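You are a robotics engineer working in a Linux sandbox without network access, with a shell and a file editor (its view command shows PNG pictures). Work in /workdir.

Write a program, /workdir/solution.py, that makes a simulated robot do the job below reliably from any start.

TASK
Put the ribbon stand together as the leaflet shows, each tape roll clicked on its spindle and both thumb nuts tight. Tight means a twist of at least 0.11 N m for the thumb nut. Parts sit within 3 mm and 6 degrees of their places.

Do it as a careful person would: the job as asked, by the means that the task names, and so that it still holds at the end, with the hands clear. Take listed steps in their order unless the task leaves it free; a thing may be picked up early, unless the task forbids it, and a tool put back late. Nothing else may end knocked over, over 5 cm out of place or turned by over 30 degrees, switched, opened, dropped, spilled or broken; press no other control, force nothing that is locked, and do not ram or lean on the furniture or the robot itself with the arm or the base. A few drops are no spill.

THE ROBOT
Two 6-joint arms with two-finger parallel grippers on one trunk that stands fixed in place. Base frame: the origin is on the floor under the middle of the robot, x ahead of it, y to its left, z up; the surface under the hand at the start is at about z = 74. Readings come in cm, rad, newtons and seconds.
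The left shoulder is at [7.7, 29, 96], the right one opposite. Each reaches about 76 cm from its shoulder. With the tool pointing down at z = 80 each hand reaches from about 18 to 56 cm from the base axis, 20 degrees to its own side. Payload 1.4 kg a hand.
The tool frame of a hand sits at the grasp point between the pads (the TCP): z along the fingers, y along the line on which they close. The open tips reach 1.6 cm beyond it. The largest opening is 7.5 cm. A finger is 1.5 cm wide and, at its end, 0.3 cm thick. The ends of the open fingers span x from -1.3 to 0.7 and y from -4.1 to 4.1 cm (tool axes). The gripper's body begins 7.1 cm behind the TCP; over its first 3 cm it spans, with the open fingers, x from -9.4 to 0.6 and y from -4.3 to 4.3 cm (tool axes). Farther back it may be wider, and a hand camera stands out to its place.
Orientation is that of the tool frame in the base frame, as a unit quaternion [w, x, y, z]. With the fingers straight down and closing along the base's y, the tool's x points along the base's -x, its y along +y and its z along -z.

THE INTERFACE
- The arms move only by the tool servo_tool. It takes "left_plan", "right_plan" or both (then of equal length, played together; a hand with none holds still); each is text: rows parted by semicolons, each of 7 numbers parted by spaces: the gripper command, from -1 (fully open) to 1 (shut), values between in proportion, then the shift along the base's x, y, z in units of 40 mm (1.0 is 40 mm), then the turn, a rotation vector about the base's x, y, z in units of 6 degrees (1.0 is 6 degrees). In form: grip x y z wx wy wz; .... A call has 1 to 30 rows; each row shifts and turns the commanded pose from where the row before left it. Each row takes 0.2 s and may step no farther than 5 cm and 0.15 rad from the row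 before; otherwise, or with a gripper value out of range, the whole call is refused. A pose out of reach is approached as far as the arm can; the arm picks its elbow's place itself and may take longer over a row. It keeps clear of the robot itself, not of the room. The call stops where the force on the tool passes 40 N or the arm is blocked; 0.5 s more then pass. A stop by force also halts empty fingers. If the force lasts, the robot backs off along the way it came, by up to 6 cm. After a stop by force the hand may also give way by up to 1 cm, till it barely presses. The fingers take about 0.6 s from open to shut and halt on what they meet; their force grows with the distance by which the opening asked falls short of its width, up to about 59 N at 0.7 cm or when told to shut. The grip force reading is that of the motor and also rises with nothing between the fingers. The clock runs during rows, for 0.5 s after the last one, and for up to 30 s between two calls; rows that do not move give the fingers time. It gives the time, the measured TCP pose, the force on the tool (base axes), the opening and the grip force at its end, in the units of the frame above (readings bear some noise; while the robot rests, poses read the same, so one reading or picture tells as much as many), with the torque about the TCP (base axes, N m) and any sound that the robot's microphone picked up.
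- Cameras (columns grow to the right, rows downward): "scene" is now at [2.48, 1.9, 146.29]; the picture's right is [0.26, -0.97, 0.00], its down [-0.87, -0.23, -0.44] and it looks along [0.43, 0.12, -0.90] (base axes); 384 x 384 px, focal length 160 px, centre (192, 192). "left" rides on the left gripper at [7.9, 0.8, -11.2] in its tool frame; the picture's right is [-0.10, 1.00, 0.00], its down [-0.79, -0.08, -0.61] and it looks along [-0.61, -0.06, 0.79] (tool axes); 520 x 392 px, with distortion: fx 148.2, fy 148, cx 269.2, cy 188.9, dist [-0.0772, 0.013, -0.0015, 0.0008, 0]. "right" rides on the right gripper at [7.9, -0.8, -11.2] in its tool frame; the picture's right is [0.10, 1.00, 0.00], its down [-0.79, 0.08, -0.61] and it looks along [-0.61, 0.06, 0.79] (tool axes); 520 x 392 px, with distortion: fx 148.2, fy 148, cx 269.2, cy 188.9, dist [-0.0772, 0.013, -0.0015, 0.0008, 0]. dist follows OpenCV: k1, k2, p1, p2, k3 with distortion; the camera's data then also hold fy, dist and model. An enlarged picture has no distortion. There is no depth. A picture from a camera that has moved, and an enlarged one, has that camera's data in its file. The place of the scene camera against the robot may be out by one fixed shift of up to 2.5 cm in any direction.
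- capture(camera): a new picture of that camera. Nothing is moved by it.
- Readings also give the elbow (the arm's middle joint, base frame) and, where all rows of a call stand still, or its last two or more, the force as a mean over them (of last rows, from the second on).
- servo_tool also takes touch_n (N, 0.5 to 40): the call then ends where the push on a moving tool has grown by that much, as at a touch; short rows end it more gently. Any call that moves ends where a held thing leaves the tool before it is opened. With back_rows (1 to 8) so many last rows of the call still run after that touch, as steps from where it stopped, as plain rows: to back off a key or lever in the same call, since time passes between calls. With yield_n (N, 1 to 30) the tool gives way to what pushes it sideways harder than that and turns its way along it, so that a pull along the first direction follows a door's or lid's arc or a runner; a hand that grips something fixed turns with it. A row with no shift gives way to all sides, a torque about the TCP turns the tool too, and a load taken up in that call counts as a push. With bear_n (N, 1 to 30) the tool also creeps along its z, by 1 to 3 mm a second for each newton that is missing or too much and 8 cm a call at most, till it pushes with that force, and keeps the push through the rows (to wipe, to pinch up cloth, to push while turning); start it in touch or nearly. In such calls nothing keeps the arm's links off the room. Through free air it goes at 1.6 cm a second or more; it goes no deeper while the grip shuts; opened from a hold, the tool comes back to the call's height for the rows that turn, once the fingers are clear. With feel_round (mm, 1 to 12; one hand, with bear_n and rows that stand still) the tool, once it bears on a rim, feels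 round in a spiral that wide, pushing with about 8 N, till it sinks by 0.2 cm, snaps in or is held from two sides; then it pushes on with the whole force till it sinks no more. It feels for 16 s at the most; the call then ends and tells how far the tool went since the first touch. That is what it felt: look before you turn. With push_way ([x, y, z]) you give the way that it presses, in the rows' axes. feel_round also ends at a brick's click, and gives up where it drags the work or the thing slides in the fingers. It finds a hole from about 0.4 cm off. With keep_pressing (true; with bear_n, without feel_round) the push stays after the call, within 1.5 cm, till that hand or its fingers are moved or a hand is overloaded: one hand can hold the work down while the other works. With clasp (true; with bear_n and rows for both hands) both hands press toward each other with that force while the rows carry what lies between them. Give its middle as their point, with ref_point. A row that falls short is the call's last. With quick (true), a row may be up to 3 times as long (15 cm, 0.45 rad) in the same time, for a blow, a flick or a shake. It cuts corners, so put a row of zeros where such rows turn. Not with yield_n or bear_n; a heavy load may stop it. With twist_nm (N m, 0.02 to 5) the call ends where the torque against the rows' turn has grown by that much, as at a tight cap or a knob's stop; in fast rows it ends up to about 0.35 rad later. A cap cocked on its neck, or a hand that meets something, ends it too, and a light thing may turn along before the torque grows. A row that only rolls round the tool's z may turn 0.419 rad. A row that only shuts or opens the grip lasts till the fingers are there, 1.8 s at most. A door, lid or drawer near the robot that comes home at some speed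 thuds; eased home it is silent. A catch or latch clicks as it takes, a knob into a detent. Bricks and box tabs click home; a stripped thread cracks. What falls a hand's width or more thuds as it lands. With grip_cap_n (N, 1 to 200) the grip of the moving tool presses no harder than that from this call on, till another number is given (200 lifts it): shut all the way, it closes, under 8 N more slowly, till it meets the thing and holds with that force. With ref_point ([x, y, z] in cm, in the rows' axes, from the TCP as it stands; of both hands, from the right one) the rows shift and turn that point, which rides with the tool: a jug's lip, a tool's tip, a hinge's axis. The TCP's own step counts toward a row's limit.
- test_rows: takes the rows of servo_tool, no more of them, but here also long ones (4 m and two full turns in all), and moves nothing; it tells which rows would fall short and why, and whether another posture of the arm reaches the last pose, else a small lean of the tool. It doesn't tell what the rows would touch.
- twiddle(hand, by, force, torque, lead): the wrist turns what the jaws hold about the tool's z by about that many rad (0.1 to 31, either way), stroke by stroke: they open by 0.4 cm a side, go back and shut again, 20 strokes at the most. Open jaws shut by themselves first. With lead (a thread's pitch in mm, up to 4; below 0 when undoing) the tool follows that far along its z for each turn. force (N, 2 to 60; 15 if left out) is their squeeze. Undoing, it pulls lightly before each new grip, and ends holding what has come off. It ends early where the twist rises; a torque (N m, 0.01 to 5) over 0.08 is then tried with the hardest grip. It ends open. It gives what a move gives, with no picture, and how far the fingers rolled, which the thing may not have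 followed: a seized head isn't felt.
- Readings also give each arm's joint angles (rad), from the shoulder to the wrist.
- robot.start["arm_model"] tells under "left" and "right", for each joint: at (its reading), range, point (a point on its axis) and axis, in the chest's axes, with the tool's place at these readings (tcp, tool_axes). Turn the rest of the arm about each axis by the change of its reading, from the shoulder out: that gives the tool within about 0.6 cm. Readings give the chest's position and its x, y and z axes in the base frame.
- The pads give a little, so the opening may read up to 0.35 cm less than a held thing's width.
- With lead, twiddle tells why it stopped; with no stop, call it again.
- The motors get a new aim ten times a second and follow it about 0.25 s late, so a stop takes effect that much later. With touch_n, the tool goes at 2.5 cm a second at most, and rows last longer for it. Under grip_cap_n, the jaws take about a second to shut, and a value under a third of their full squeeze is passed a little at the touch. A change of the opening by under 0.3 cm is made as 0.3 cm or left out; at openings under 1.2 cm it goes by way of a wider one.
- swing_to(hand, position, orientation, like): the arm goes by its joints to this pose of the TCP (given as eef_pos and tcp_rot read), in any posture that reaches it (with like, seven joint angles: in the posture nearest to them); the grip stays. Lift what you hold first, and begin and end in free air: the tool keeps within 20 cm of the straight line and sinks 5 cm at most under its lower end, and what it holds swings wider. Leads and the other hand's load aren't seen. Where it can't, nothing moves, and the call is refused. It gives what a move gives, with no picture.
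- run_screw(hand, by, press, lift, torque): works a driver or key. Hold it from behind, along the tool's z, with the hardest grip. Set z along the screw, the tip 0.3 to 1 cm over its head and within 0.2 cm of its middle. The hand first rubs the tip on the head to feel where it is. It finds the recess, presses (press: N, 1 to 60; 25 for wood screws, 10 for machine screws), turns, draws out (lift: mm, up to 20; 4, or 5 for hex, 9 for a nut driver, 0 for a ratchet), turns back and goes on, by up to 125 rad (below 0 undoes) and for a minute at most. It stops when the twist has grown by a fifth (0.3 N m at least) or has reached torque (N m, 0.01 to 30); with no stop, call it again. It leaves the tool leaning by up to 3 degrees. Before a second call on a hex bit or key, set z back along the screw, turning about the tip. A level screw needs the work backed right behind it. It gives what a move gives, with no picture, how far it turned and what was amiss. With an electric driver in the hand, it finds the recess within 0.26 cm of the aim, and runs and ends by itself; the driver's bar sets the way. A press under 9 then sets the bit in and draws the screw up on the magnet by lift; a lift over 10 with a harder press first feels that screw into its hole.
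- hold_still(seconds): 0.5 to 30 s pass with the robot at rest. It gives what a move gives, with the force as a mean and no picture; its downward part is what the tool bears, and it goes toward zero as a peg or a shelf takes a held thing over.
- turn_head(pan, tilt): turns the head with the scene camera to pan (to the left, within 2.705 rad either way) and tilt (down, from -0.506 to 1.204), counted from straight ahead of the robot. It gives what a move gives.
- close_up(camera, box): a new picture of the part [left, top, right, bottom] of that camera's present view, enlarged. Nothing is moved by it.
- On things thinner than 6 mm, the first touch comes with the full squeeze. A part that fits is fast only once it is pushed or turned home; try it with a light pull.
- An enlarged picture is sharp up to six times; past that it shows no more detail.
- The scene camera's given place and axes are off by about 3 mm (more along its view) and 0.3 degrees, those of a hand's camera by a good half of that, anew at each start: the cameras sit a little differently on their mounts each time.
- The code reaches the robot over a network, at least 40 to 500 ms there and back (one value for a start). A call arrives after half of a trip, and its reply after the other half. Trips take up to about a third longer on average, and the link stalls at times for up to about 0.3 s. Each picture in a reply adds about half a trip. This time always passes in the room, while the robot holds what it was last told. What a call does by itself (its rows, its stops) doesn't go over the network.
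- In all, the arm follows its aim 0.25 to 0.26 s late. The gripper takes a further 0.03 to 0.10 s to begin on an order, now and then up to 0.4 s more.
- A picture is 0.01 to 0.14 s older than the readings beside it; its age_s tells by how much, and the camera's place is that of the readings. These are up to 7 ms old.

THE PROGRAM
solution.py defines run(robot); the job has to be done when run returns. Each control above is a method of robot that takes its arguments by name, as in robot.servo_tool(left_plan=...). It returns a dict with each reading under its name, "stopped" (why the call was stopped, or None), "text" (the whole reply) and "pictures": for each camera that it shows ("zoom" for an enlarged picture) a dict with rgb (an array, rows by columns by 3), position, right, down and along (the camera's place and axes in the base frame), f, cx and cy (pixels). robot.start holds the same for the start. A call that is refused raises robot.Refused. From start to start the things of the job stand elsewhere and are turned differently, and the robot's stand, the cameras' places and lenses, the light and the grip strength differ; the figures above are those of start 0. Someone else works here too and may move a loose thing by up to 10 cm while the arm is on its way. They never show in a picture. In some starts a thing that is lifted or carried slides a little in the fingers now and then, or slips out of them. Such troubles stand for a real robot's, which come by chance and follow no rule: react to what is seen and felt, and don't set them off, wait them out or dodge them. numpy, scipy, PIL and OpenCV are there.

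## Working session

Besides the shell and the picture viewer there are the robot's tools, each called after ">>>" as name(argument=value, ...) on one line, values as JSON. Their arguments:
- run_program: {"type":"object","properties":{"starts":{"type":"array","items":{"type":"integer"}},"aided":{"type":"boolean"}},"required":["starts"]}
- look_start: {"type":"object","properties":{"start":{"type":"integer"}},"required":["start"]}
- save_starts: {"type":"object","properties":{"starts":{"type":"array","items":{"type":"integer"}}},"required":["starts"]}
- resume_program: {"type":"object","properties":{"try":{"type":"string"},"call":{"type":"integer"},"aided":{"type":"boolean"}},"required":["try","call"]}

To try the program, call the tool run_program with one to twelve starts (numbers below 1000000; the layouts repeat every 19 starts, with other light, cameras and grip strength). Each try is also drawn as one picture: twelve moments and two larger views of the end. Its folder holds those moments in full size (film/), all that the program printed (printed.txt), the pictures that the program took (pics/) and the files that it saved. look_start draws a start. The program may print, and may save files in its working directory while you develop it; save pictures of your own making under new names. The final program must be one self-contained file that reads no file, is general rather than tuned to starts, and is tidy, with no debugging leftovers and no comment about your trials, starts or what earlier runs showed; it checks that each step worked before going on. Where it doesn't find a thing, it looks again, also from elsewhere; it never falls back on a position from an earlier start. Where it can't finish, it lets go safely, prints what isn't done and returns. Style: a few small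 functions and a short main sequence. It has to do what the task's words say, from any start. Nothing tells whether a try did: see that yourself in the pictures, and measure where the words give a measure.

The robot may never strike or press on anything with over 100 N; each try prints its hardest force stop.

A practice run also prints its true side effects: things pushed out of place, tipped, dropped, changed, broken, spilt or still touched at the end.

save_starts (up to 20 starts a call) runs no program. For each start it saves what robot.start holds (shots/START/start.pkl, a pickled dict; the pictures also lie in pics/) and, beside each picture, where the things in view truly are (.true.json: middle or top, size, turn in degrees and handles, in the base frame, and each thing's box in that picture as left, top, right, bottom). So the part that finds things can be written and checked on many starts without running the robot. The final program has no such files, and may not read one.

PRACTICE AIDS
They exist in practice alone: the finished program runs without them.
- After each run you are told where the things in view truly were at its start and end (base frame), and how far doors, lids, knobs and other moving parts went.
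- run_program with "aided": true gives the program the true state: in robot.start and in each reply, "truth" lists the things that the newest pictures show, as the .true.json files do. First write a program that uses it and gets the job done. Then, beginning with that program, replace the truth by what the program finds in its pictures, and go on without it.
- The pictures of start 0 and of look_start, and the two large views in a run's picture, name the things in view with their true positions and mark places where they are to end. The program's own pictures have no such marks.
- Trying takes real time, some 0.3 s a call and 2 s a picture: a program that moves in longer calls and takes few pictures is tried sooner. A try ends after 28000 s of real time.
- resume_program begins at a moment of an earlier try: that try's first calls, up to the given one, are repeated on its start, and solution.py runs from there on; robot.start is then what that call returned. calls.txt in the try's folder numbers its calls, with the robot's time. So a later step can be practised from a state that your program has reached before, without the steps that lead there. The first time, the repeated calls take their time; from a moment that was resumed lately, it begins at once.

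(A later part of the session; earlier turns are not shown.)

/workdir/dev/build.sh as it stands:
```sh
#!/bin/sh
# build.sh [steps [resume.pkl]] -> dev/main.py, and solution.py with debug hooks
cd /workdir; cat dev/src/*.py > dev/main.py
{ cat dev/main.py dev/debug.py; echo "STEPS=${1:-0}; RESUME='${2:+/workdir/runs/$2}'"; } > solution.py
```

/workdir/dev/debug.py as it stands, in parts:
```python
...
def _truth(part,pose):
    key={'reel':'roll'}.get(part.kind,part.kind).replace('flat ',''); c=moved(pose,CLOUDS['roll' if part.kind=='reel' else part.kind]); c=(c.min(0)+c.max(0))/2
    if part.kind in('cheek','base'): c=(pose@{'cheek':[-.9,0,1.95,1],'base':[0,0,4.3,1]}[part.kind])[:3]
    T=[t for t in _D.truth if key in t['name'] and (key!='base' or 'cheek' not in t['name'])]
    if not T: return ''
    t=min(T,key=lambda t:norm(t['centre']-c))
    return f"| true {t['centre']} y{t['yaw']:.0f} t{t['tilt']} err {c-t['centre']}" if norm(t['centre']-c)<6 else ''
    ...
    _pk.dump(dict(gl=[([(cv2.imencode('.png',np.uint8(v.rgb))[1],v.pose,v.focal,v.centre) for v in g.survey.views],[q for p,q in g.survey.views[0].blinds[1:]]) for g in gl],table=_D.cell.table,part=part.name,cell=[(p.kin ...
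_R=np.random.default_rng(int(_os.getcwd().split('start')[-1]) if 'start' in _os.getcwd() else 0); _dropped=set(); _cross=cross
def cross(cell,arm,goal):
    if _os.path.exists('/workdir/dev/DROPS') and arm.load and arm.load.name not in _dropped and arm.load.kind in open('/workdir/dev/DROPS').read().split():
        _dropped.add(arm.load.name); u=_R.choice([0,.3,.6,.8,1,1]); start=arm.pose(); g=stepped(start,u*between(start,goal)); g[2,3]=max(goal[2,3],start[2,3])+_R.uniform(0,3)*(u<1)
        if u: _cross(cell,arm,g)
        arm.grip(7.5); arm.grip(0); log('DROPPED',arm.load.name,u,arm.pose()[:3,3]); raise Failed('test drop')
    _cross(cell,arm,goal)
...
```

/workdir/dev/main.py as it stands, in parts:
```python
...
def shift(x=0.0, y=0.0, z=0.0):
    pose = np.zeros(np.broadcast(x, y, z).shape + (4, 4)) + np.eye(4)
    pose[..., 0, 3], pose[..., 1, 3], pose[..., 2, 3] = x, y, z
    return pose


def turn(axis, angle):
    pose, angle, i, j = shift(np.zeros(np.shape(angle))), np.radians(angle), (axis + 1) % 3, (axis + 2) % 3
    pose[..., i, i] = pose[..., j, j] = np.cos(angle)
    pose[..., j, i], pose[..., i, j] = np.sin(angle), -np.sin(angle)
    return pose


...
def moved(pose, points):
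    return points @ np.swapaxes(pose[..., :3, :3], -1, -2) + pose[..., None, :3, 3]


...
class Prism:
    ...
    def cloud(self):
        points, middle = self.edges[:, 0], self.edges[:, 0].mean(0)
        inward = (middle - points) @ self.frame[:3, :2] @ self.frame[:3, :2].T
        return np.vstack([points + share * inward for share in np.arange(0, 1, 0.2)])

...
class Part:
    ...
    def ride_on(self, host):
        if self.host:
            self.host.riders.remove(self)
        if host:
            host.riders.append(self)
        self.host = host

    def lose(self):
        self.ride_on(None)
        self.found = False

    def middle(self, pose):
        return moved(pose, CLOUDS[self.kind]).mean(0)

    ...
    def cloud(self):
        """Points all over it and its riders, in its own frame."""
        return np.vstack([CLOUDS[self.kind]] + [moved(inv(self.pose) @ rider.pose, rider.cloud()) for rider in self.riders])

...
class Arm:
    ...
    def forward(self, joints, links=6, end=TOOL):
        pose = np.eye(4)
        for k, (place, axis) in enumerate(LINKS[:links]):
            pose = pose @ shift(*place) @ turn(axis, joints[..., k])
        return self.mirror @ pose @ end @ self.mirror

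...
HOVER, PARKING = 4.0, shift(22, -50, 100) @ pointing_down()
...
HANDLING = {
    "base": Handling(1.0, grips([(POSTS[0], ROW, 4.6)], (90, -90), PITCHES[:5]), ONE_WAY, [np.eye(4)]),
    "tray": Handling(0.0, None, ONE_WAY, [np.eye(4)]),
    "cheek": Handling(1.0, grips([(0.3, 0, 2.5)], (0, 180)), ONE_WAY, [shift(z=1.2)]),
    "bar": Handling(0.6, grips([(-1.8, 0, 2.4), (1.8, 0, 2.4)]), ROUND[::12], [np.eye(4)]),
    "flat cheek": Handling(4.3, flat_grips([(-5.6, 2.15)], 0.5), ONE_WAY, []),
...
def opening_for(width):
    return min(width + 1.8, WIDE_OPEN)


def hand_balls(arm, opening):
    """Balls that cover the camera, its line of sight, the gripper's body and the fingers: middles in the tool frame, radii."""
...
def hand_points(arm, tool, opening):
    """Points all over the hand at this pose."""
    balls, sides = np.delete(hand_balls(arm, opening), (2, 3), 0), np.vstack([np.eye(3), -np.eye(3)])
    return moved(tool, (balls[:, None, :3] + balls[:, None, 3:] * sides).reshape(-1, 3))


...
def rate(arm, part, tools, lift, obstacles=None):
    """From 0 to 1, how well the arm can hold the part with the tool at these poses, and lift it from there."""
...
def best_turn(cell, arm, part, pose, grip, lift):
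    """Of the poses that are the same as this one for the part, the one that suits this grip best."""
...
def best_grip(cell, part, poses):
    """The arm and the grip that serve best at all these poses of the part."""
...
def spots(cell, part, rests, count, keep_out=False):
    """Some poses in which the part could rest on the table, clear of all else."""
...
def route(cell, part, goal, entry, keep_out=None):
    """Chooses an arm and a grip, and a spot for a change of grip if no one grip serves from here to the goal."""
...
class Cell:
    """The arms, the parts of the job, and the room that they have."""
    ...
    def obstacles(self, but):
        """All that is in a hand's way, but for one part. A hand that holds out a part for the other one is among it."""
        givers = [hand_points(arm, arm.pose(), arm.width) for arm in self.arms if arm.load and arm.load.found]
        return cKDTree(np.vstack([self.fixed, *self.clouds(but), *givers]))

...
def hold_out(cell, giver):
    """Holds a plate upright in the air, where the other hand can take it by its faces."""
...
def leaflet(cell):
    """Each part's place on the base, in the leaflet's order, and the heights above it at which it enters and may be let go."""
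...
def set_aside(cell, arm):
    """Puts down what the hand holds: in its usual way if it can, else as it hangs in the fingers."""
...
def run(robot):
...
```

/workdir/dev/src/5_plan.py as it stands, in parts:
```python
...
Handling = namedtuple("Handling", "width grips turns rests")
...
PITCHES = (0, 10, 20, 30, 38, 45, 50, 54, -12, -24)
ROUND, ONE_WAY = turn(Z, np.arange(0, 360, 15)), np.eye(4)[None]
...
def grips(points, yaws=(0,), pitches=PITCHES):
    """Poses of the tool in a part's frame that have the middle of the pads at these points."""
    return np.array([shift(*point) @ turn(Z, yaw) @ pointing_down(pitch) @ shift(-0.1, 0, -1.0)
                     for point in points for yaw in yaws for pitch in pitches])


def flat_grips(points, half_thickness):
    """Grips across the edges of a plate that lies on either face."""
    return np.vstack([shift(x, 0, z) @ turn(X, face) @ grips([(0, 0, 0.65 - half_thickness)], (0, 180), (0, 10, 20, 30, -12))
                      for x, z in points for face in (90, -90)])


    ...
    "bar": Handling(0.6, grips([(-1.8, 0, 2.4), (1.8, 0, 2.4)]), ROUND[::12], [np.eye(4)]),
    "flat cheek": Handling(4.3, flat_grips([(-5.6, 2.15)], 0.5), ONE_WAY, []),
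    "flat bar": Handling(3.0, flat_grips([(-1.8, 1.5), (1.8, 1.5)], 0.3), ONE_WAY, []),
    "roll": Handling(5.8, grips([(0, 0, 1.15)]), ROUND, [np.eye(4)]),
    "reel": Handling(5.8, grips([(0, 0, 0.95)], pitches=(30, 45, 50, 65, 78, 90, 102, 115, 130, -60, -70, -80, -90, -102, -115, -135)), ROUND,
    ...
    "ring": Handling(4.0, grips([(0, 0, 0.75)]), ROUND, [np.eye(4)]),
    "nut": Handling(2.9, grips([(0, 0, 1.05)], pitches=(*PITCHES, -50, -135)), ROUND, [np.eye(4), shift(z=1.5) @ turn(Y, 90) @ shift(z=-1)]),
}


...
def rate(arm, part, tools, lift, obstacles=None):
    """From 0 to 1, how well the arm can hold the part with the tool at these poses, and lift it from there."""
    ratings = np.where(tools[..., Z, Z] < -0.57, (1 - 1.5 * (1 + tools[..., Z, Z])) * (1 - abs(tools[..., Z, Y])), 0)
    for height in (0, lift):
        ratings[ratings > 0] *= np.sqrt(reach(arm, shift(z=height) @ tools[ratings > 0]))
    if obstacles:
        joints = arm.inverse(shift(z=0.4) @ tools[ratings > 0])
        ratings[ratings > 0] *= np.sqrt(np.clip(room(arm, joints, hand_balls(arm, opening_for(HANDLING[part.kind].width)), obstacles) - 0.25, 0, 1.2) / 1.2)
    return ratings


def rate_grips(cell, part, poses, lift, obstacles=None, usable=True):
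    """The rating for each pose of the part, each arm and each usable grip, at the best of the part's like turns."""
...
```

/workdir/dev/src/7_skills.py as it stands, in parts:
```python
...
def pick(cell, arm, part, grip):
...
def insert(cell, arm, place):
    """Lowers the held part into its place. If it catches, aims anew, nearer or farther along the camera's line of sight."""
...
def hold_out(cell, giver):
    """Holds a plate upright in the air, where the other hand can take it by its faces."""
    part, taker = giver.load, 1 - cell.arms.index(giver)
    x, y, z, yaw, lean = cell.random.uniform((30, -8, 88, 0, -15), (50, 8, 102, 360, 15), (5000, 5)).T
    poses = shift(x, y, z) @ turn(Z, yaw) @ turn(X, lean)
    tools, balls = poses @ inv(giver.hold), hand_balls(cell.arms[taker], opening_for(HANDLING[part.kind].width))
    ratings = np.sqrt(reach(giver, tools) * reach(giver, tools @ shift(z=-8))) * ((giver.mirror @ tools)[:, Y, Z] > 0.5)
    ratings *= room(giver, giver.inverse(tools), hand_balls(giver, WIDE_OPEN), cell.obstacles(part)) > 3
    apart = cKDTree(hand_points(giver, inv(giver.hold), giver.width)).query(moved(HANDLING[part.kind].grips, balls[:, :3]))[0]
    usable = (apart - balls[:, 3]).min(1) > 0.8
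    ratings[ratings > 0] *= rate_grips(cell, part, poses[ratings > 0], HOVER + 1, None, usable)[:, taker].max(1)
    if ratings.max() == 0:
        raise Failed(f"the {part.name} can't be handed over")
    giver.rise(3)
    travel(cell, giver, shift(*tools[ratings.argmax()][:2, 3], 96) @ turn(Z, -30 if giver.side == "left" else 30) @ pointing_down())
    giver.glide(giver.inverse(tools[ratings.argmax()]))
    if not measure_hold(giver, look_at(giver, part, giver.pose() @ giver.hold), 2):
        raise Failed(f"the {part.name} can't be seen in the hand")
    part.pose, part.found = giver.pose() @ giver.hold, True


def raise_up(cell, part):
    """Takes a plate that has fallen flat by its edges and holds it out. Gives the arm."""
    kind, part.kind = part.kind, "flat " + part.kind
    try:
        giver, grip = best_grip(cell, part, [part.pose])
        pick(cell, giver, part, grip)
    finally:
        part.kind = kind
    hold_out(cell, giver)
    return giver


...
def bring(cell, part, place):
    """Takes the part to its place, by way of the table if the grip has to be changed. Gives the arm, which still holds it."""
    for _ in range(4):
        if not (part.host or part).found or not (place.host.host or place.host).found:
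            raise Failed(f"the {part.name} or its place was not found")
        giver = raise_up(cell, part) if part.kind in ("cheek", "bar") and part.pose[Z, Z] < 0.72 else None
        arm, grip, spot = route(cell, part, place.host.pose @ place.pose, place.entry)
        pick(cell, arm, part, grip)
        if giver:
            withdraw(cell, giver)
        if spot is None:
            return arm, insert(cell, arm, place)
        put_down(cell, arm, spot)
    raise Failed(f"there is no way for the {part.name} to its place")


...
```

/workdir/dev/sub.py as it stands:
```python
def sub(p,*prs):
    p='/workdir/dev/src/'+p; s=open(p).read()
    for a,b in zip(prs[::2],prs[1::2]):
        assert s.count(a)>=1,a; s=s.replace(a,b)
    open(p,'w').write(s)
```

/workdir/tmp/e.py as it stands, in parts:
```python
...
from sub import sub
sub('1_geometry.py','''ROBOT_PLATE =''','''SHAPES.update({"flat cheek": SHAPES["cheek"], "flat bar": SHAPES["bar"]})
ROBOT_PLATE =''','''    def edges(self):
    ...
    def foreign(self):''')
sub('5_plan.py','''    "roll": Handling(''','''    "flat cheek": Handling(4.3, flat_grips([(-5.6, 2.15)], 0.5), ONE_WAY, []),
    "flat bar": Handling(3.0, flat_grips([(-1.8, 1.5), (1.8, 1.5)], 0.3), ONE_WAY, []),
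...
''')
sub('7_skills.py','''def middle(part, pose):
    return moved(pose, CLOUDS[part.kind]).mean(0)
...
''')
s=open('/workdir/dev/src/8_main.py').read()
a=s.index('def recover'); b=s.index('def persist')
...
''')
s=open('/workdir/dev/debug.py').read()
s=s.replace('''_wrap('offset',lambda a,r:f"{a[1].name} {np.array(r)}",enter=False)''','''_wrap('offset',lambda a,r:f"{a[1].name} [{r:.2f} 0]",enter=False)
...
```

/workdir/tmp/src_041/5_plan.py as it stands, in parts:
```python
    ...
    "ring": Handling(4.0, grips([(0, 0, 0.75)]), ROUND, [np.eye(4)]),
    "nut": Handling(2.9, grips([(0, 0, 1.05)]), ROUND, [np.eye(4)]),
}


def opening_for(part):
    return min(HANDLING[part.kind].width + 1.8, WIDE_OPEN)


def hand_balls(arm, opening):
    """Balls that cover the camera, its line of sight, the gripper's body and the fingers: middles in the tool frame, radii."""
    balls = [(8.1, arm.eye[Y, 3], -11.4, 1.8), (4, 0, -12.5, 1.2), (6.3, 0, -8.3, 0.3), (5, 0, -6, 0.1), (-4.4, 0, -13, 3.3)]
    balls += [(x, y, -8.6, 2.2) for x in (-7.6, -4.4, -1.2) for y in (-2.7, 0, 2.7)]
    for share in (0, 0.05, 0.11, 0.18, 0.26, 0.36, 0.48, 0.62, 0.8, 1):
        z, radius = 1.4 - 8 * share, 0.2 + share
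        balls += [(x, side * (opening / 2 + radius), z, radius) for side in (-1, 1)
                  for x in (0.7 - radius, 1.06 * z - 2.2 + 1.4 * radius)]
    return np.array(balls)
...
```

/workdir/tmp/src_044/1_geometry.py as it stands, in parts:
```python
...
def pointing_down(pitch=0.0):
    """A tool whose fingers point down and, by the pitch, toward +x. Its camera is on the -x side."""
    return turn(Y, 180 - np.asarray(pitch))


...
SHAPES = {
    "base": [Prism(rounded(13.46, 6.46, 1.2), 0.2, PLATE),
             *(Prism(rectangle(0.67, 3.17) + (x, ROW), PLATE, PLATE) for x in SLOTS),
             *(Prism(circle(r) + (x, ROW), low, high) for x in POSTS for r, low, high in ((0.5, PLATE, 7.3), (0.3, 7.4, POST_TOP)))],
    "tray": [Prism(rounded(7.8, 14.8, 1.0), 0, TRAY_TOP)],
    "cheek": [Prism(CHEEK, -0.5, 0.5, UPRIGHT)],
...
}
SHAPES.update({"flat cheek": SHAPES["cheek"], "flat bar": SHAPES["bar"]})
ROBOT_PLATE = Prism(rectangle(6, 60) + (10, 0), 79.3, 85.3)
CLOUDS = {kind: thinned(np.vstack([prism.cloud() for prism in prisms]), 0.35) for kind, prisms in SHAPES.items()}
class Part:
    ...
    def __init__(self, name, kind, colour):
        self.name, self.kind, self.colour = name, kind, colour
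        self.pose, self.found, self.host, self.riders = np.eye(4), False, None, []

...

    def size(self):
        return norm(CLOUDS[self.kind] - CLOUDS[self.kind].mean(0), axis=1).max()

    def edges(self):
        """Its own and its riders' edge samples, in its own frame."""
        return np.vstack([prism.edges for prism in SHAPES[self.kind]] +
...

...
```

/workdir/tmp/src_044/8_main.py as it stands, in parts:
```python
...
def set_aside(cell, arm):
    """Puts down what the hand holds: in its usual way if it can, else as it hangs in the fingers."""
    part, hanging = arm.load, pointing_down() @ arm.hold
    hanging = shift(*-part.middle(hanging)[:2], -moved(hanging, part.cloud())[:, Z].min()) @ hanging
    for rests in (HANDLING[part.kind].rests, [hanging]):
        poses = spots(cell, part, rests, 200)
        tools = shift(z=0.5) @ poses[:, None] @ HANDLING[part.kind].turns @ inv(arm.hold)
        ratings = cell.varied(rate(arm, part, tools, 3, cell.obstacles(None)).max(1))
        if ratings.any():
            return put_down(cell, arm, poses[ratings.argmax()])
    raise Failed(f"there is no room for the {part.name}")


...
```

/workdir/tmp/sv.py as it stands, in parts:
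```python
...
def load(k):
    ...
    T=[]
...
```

```bash
cd /workdir/tmp && cat > t6.py <<'E'
"""offline: can the planner get fallen parts to their places?"""
from sv import *; import copy
class FakeRobot:
    def __init__(s,k): s.start=pickle.load(open(f'/workdir/shots/{k%19}/start.pkl','rb'))
def cellfrom(run,n):
    s=pickle.load(open(f'/workdir/runs/{run}/st/{n}.pkl','rb')); c=Cell(FakeRobot(int(run.split('start')[1])))
    P=[c.base,c.tray,*c.rolls,*c.spools,*c.nuts,*c.cheeks,c.bar,*c.rings,*c.spindles]; N={p.name:p for p in P}
    c.head_error,c.fixed,c.table=s['rest']
    for a,v in zip(c.arms,s['arms']): a.offsets,a.mount,a.opening,a.command=v
    for p,(k,pose,f,h) in zip(P,s['parts']): p.kind,p.pose,p.found=k,pose,f; p.ride_on(N.get(h))
    return c
def plan(cell,part,place):
    out=''
    for _ in range(4):
        giver=None
        if part.kind in('cheek','bar') and part.pose[Z,Z]<.72:
            kind=part.kind; part.kind='flat '+kind
            try: giver,grip=best_grip(cell,part,[part.pose])
            finally: part.kind=kind
            giver.load,giver.hold,giver.width=part,inv(grip),HANDLING['flat '+kind].width; part.found=False
            giver.rise=lambda *a:None; giver.glide=lambda q,*a:setattr(giver,'pose',lambda:giver.forward(q))
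            hold_out(cell,giver); out+='H'+giver.side[0]
        arm,grip,spot=route(cell,part,place.host.pose@place.pose,place.entry)
        out+=arm.side[0]+'(%.2f)'%cell.note[2]
        if giver: giver.load=None
        if spot is None: return out
        part.pose=spot
    return out+' NOWAY'
main.travel=lambda *a:None; main.measure_hold=lambda *a:True; main.look_at=lambda *a:None
import glob,os
def states(run): return sorted(int(os.path.basename(f)[:-4]) for f in glob.glob(f'/workdir/runs/{run}/st/[0-9]*.pkl'))
if __name__=='__main__':
  R=np.random.default_rng(1)
  A={'cheek':[turn(X,90),turn(X,-90)],'bar':[turn(X,90),turn(X,-90),turn(X,180)],'reel':[turn(X,12),turn(X,168),turn(X,90)],'nut':[turn(X,180),turn(X,90)],'spool':[turn(X,90),turn(X,25)],'ring':[turn(X,90),turn(X,25)],'roll':[turn(X,90)]}
  I={'cheek':1,'bar':3,'reel':5,'roll':4,'spool':7,'ring':8,'nut':12}
  for kind in sys.argv[1:]:
    for att in A[kind]:
      o=[]
      for run in('041_start402','041_start403','041_start404','041_start405','041_start408','041_start409'):
        cell=cellfrom(run,states(run)[3+I[kind]]); places=leaflet(cell); part=list(places)[I[kind]]; part.kind=kind; part.lose()
        r=shift(*-part.middle(att)[:2],-moved(att,part.cloud())[:,Z].min())@att
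        P=spots(cell,part,[r],200); P=P[norm(P[:,:2,3]-cell.base.pose[:2,3],axis=1)<20]; part.pose=P[0]; part.found=True
        try: o.append(plan(cell,part,places[part]))
        except Failed as e: o.append('FAIL '+str(e)[:12])
      print(kind,'%.0f'%np.degrees(np.arctan2(att[2,1],att[2,2])),' | '.join(o),flush=True)
E
(for k in "cheek roll" "bar" "reel" "nut" "spool ring"; do timeout 550 python3 t6.py $k > t6_$(echo $k|tr -d ' ').txt 2>&1 & done; wait); tail -n 12 t6_*.txt
```

```text
==> t6_bar.txt <==
bar 90 FAIL the bar 1 ca | FAIL the bar 1 ca | Hrl(0.43) | Hrl(0.76)l(0.66) | Hlr(0.76)r(0.57) | Hrl(0.43)
bar -90 FAIL the bar 1 ca | FAIL the bar 1 ca | Hrl(0.80)l(0.66) | Hrl(0.54) | Hlr(0.24)l(0.66) | Hlr(0.46)r(0.42)
bar 180 FAIL no hand can  | FAIL no hand can  | FAIL no hand can  | FAIL no hand can  | FAIL no hand can  | FAIL no hand can 

==> t6_cheekroll.txt <==
cheek 90 Hrl(0.47) | Hlr(0.07) | FAIL no hand can  | Hlr(0.60)r(0.41) | Hlr(0.40) | FAIL no hand can 
cheek -90 Hlr(0.58)r(0.30) | Hlr(0.35)r(0.12) | Hlr(0.75)r(0.83)l(0.52) | Hlr(0.87)l(0.55) | Hlr(0.37)l(0.35) | Hlr(0.73)r(0.30)
roll 90 FAIL no hand can  | r(0.03)r(0.40)l(0.40)l(0.58) NOWAY | FAIL no hand can  | FAIL no hand can  | FAIL no hand can  | FAIL no hand can 

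==> t6_nut.txt <==
nut 180 FAIL no hand can  | FAIL no hand can  | FAIL no hand can  | FAIL no hand can  | FAIL no hand can  | FAIL no hand can 
nut 90 FAIL no hand can  | FAIL no hand can  | l(0.04) | l(0.19) | l(0.24) | FAIL no hand can 

==> t6_reel.txt <==
reel 12 r(0.10)r(0.41) | l(0.10)l(0.72) | r(0.14)r(0.65) | r(0.25)l(0.72) | l(0.13) | l(0.23)l(0.72)
reel 168 l(0.26)l(0.72) | l(0.26)l(0.72) | r(0.17)r(0.58) | r(0.13)r(0.28) | l(0.10)l(0.72) | l(0.25)l(0.71)
reel 90 r(0.20) | l(0.47) | r(0.42) | l(0.72) | l(0.69) | r(0.14)

==> t6_spoolring.txt <==
spool 90 FAIL no hand can  | FAIL no hand can  | r(0.16) | FAIL no hand can  | FAIL no hand can  | FAIL no hand can 
spool 25 l(0.89) | l(0.90) | r(0.84) | r(0.47) | l(0.54) | l(0.90)
ring 90 FAIL no hand can  | FAIL no hand can  | r(0.05) | FAIL no hand can  | FAIL no hand can  | r(0.11)
ring 25 r(0.12) | l(0.38) | r(0.10) | l(0.18) | l(0.41) | l(0.40)
```

```bash
cd /workdir && python3 - <<'E'
import sys,re,glob; sys.path.insert(0,'dev')
from sub import sub
for f in glob.glob('dev/src/*.py'):
    s=open(f).read(); s=s.replace('HANDLING[part.kind]','handling(part)'); open(f,'w').write(s)
sub('1_geometry.py','''SHAPES.update({"flat cheek": SHAPES["cheek"], "flat bar": SHAPES["bar"]})
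''','','''self.pose, self.found, self.host, self.riders = np.eye(4), False, None, []''','''self.pose, self.found, self.host, self.riders, self.rescue = np.eye(4), False, None, [], None''',
'''    def size(self):''','''    def resting(self, attitude):
        """Its pose when it rests in this attitude on the origin."""
        return shift(*-self.middle(attitude)[:2], -moved(attitude, CLOUDS[self.kind])[:, Z].min()) @ attitude

    def size(self):''')
sub('5_plan.py','''def flat_grips(points, half_thickness):
    """Grips across the edges of a plate that lies on either face."""
    return np.vstack([shift(x, 0, z) @ turn(X, face) @ grips([(0, 0, 0.65 - half_thickness)], (0, 180), (0, 10, 20, 30, -12))
                      for x, z in points for face in (90, -90)])
''','''def edgewise(width, thickness, places):
    """The handling of a plate that lies on either face, by its edges. A place is its x, its z and the tool's yaw."""
    poses = [shift(x, 0, z) @ turn(X, face) @ grips([(0, 0, 0.65 - thickness / 2)], (yaw,), (0, 10, 20, 30, -12))
             for x, z, yaw in places for face in (90, -90)]
    return Handling(width, np.vstack(poses), ONE_WAY, [])


def sidewise(width, height, steepest):
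    """The handling of a disc that has tipped over, across its middle."""
    pitches = [side * pitch for pitch in range(45, steepest + 1, 15) for side in (1, -1)]
    return Handling(width, grips([(0, 0, height)], pitches=pitches), ROUND, [])
''','''    "flat cheek": Handling(4.3, flat_grips([(-5.6, 2.15)], 0.5), ONE_WAY, []),
    "flat bar": Handling(3.0, flat_grips([(-1.8, 1.5), (1.8, 1.5)], 0.3), ONE_WAY, []),
''','','''    "nut": Handling(2.9, grips([(0, 0, 1.05)], pitches=(*PITCHES, -50, -135)), ROUND, [np.eye(4), shift(z=1.5) @ turn(Y, 90) @ shift(z=-1)]),
}
''','''    "nut": Handling(2.9, grips([(0, 0, 1.05)]), ROUND, [np.eye(4)]),
}
RESCUES = {
    "cheek": [edgewise(4.3, 1.0, [(-5.6, 2.15, 0), (-5.6, 2.15, 180)]),
              edgewise(6.3, 1.0, [(x, 1.95, yaw) for x in (0.3, 2.3) for yaw in (0, 180)])],
    "bar": [edgewise(3.0, 0.6, [(1.8, 1.5, 0), (-1.8, 1.5, 180)]), edgewise(3.0, 0.6, [(1.8, 1.5, 180), (-1.8, 1.5, 0)])],
    "roll": [sidewise(5.8, 0.95, 120)],
    "spool": [sidewise(5.7, 1.1, 120)],
    "ring": [sidewise(4.0, 0.4, 120)],
    "nut": [sidewise(2.9, 1.0, 180)],
}


def handling(part):
    return part.rescue or HANDLING[part.kind]
''')
sub('7_skills.py','''    """Takes a plate that has fallen flat by its edges and holds it out. Gives the arm."""
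    kind, part.kind = part.kind, "flat " + part.kind
    try:
        giver, grip = best_grip(cell, part, [part.pose])
        pick(cell, giver, part, grip)
    finally:
        part.kind = kind
''','''    """Takes a part that has fallen over and holds it out. Gives the arm."""
    def worth(rescue):
        part.rescue = rescue
        return min(rate_grips(cell, part, shift(z=cell.variety) @ part.pose[None], 2, cell.obstacles(part)).max(), 0.1)

    try:
        part.rescue = max(RESCUES[part.kind], key=worth)
        giver, grip = best_grip(cell, part, [part.pose])
        pick(cell, giver, part, grip)
    finally:
        part.rescue = None
''','''part.kind in ("cheek", "bar") and part.pose[Z, Z] < 0.72''','''part.kind in RESCUES and part.pose[Z, Z] < 0.72''',
'"""Holds a plate upright in the air, where the other hand can take it by its faces."""','"""Holds the part upright in the air, where the other hand can take it in the usual way."""')
sub('8_main.py','''    """Puts down what the hand holds: in its usual way if it can, else as it hangs in the fingers."""
    part, hanging = arm.load, pointing_down() @ arm.hold
    hanging = shift(*-part.middle(hanging)[:2], -moved(hanging, part.cloud())[:, Z].min()) @ hanging
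    for rests in (handling(part).rests, [hanging]):
        poses = spots(cell, part, rests, 200)
''','''    """Puts down what the hand holds: in its usual way, else tilted so that it tips upright, else as it hangs in the fingers."""
    part = arm.load
    tilts = () if part.kind in ("cheek", "bar", "reel") else (25, 45, 90)
    for rest in (*handling(part).rests, *map(part.resting, (*turn(Y, tilts), pointing_down() @ arm.hold))):
        poses = spots(cell, part, [rest], 200)
''')
E
grep -n "usable" dev/src/7_skills.py; sed -n '/^def hold_out/,/^def raise_up/p' dev/src/7_skills.py
```

```text
167:    usable = (apart - balls[:, 3]).min(1) > 0.8
168:    ratings[ratings > 0] *= rate_grips(cell, part, poses[ratings > 0], HOVER + 1, None, usable)[:, taker].max(1)
def hold_out(cell, giver):
    """Holds the part upright in the air, where the other hand can take it in the usual way."""
    part, taker = giver.load, 1 - cell.arms.index(giver)
    x, y, z, yaw, lean = cell.random.uniform((30, -8, 88, 0, -15), (50, 8, 102, 360, 15), (5000, 5)).T
    poses = shift(x, y, z) @ turn(Z, yaw) @ turn(X, lean)
    tools, balls = poses @ inv(giver.hold), hand_balls(cell.arms[taker], opening_for(handling(part).width))
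    ratings = np.sqrt(reach(giver, tools) * reach(giver, tools @ shift(z=-8))) * ((giver.mirror @ tools)[:, Y, Z] > 0.5)
    ratings *= room(giver, giver.inverse(tools), hand_balls(giver, WIDE_OPEN), cell.obstacles(part)) > 3
    apart = cKDTree(hand_points(giver, inv(giver.hold), giver.width)).query(moved(handling(part).grips, balls[:, :3]))[0]
    usable = (apart - balls[:, 3]).min(1) > 0.8
    ratings[ratings > 0] *= rate_grips(cell, part, poses[ratings > 0], HOVER + 1, None, usable)[:, taker].max(1)
    if ratings.max() == 0:
        raise Failed(f"the {part.name} can't be handed over")
    giver.rise(3)
    travel(cell, giver, shift(*tools[ratings.argmax()][:2, 3], 96) @ turn(Z, -30 if giver.side == "left" else 30) @ pointing_down())
    giver.glide(giver.inverse(tools[ratings.argmax()]))
    if not measure_hold(giver, look_at(giver, part, giver.pose() @ giver.hold), 2):
        raise Failed(f"the {part.name} can't be seen in the hand")
    part.pose, part.found = giver.pose() @ giver.hold, True


def raise_up(cell, part):
```

```bash
cd /workdir && python3 - <<'E'
import sys,re,glob; sys.path.insert(0,'dev')
from sub import sub
sub('7_skills.py','''    part, taker = giver.load, 1 - cell.arms.index(giver)
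''','''    part, taker = giver.load, cell.arms[1 - cell.arms.index(giver)]
    width, all_grips, turns, _ = handling(part)
    takes, balls = (turns[:, None] @ all_grips).reshape(-1, 4, 4), hand_balls(taker, opening_for(width))
    apart = cKDTree(hand_points(giver, inv(giver.hold), giver.width)).query(moved(takes, balls[:, :3]))[0]
    takes = takes[(apart - balls[:, 3]).min(1) > 0.8]
''','''    tools, balls = poses @ inv(giver.hold), hand_balls(cell.arms[taker], opening_for(handling(part).width))
''','''    tools = poses @ inv(giver.hold)
''','''    apart = cKDTree(hand_points(giver, inv(giver.hold), giver.width)).query(moved(handling(part).grips, balls[:, :3]))[0]
    usable = (apart - balls[:, 3]).min(1) > 0.8
    ratings[ratings > 0] *= rate_grips(cell, part, poses[ratings > 0], HOVER + 1, None, usable)[:, taker].max(1)
''','''    ratings[ratings > 0] *= rate(taker, part, poses[ratings > 0, None] @ takes, HOVER + 1).max(1, initial=0)
''')
s=open('tmp/t6.py').read()
a=s.index("        if part.kind in('cheek','bar')"); b=s.index("        arm,grip,spot=route")
s=s[:a]+'''        if part.kind in RESCUES and part.pose[Z,Z]<.72:
            def pk(cell,giver,part,grip):
                grip=inv(part.pose)@best_turn(cell,giver,part,part.pose,grip,3)@grip
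                giver.load,giver.hold,giver.width=part,inv(grip),handling(part).width; part.found=False
                giver.rise=lambda *a:None; giver.glide=lambda q,*a:setattr(giver,'pose',lambda:giver.forward(q))
            main.pick=pk
            def pd(cell,arm,spot): arm.load.pose=spot if spot[Z,Z]<.6 or part.kind in('cheek','bar') else shift(*spot[:2,3],74); arm.load.found=True; arm.load=None
            main.put_down=pd
            try: giver=raise_up(cell,part); out+='H'+giver.side[0]
            except Failed as e:
                if 'handed' not in str(e): raise
                set_aside(cell,[a for a in cell.arms if a.load][0]); out+='S%.0f'%np.degrees(np.arccos(part.pose[Z,Z].clip(-1,1))); continue
'''+s[b:]
s=s.replace("str(e)[:12]","str(e)[:8]")
open('tmp/t6.py','w').write(s)
E
sh dev/build.sh 7; cd tmp; rm t6_*; (for k in "cheek roll" "bar" "nut" "spool ring"; do timeout 550 python3 t6.py $k > t6_$(echo $k|tr -d ' ').txt 2>&1 & done; wait); cat t6_*.txt
```

```text
bar 90 Hlr(0.45) | Hlr(0.31) | Hrl(0.09) | Hrl(0.76)l(0.66) | Hlr(0.46) | Hrl(0.43)
bar -90 Hlr(0.79)r(0.56) | Hlr(0.36) | Hrl(0.85)l(0.66) | Hrl(0.55) | Hlr(0.49) | Hlr(0.16)
bar 180 FAIL no hand  | FAIL no hand  | FAIL no hand  | FAIL no hand  | FAIL no hand  | FAIL no hand 
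cheek 90 Hrl(0.43) | S90Hlr(0.07) | FAIL no hand  | Hlr(0.69)r(0.48) | Hlr(0.35) | S90Hlr(0.24)
cheek -90 Hlr(0.10)r(0.23)l(0.55) | Hlr(0.31)r(0.13) | Hlr(0.72)r(0.83)l(0.52) | Hlr(0.82)l(0.55) | Hlr(0.41)l(0.32) | Hlr(0.54)r(0.30)
roll 90 S0l(0.58)l(0.58)l(0.58) NOWAY | S90S90S90S0 NOWAY | S90S90S0l(0.58) NOWAY | S90S90S90S0 NOWAY | S90S0l(0.57)l(0.58) NOWAY | S90S0l(0.40)l(0.58) NOWAY
nut 180 S180S180S180S180 NOWAY | S180S180S180S180 NOWAY | S150S150S150S150 NOWAY | S180S180S180S180 NOWAY | S180S180S180S180 NOWAY | S180S180S180S180 NOWAY
nut 90 S90S0l(0.71) | S0l(0.71) | S0l(0.43) | S0l(0.71) | S0l(0.71) | S90S90S0l(0.53)
spool 90 Hlr(0.66) | Hlr(0.60)r(0.72) | S0r(0.49) | Hlr(0.65) | S90S90S0l(0.81) | Hlr(0.60)r(0.49)
spool 25 l(0.89) | l(0.90) | r(0.84) | r(0.47) | l(0.54) | l(0.90)
ring 90 S90S0r(0.14) | Hlr(0.13) | S0r(0.06) | S90S0l(0.26) | Hlr(0.29)r(0.27) | S0l(0.27)
ring 25 r(0.12) | l(0.38) | r(0.10) | l(0.18) | l(0.41) | l(0.40)
```

```bash
cd /workdir && python3 - <<'E'
import sys,re,glob; sys.path.insert(0,'dev')
from sub import sub
sub('5_plan.py','''def sidewise(width, height, steepest):
    """The handling of a disc that has tipped over, across its middle."""
    pitches = [side * pitch for pitch in range(45, steepest + 1, 15) for side in (1, -1)]
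    return Handling(width, grips([(0, 0, height)], pitches=pitches), ROUND, [])
''','''def sidewise(width, height):
    """The handlings of a disc that has tipped over, the one that brings it nearest to upright first."""
    return [Handling(width, grips([(0, 0, height)], pitches=[pitch]), ROUND, []) for pitch in range(45, 301, 15)]
''','[sidewise(5.8, 0.95, 120)]','sidewise(5.8, 0.95)','[sidewise(5.7, 1.1, 120)]','sidewise(5.7, 1.1)','[sidewise(4.0, 0.4, 120)]','sidewise(4.0, 0.4)','[sidewise(2.9, 1.0, 180)]','sidewise(2.9, 1.0)')
sub('7_skills.py','cell.obstacles(part)).max(), 0.1)','cell.obstacles(part)).max(), 0.15)')
sub('8_main.py','(25, 45, 90)','(25, 45, 90, 105)')
E
sed -i "s/else shift(\*spot\[:2,3\],74)/else shift(*spot[:2,3],74)/; s/arm.load.pose=spot if spot\[Z,Z\]<.6 or/arm.load.pose=spot if spot[Z,Z]<.6 or/" tmp/t6.py
sh dev/build.sh 7; cd tmp; rm t6_*; (for k in "nut" "spool" "ring"; do timeout 550 python3 t6.py $k > t6_$(echo $k|tr -d ' ').txt 2>&1 & done; wait); cat t6_*.txt
```

```text
nut 180 S180S180S180S180 NOWAY | S180S180S180S180 NOWAY | S105S0r(0.39) | S180S180S180S180 NOWAY | S180S180S180S180 NOWAY | S180S180S180S180 NOWAY
nut 90 S90S0r(0.60) | S0r(0.54) | S0l(0.43) | S90S0l(0.71) | S90S90S0l(0.71) | S90S0l(0.39)
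ring 90 S90S0r(0.14) | S0l(0.09) | S0r(0.09) | S90S0l(0.27) | S90S90S90S0 NOWAY | S0r(0.09)
ring 25 r(0.12) | l(0.38) | r(0.10) | l(0.18) | l(0.41) | l(0.40)
spool 90 S90S90S0l(0.45) | Hlr(0.20) | S0r(0.78) | S0l(0.58) | S90S0l(0.81) | S90S0l(0.81)
spool 25 l(0.89) | l(0.90) | r(0.84) | r(0.47) | l(0.54) | l(0.90)
```

```bash
cd /workdir && python3 - <<'E'
p='/workdir/dev/debug.py'; s=open(p).read()
a=s.index("    if _os.path.exists('/workdir/dev/DROPS')"); b=s.index("u=_R.choice")
s=s[:a]+'''    key=arm.load and (arm.load.name,arm.load.kind)
    if _DROPS and key and key not in _dropped and not _dropped.add(key) and _R.uniform()<_DROPS.get(arm.load.kind,0):
        '''+s[b:]
s=s.replace("_dropped=set();","_dropped=set(); _DROPS=eval(open('/workdir/dev/DROPS').read()) if _os.path.exists('/workdir/dev/DROPS') else {};")
s=s.replace("key={'reel':'roll'}.get(part.kind,part.kind).replace('flat ','')","key={'reel':'roll'}.get(part.kind,part.kind)")
open(p,'w').write(s)
E
echo "dict(cheek=.2,bar=.4,roll=.25,reel=.5,spool=.25,ring=.4,nut=.5)" > dev/DROPS; sh dev/build.sh
```

```text
(no output)
```

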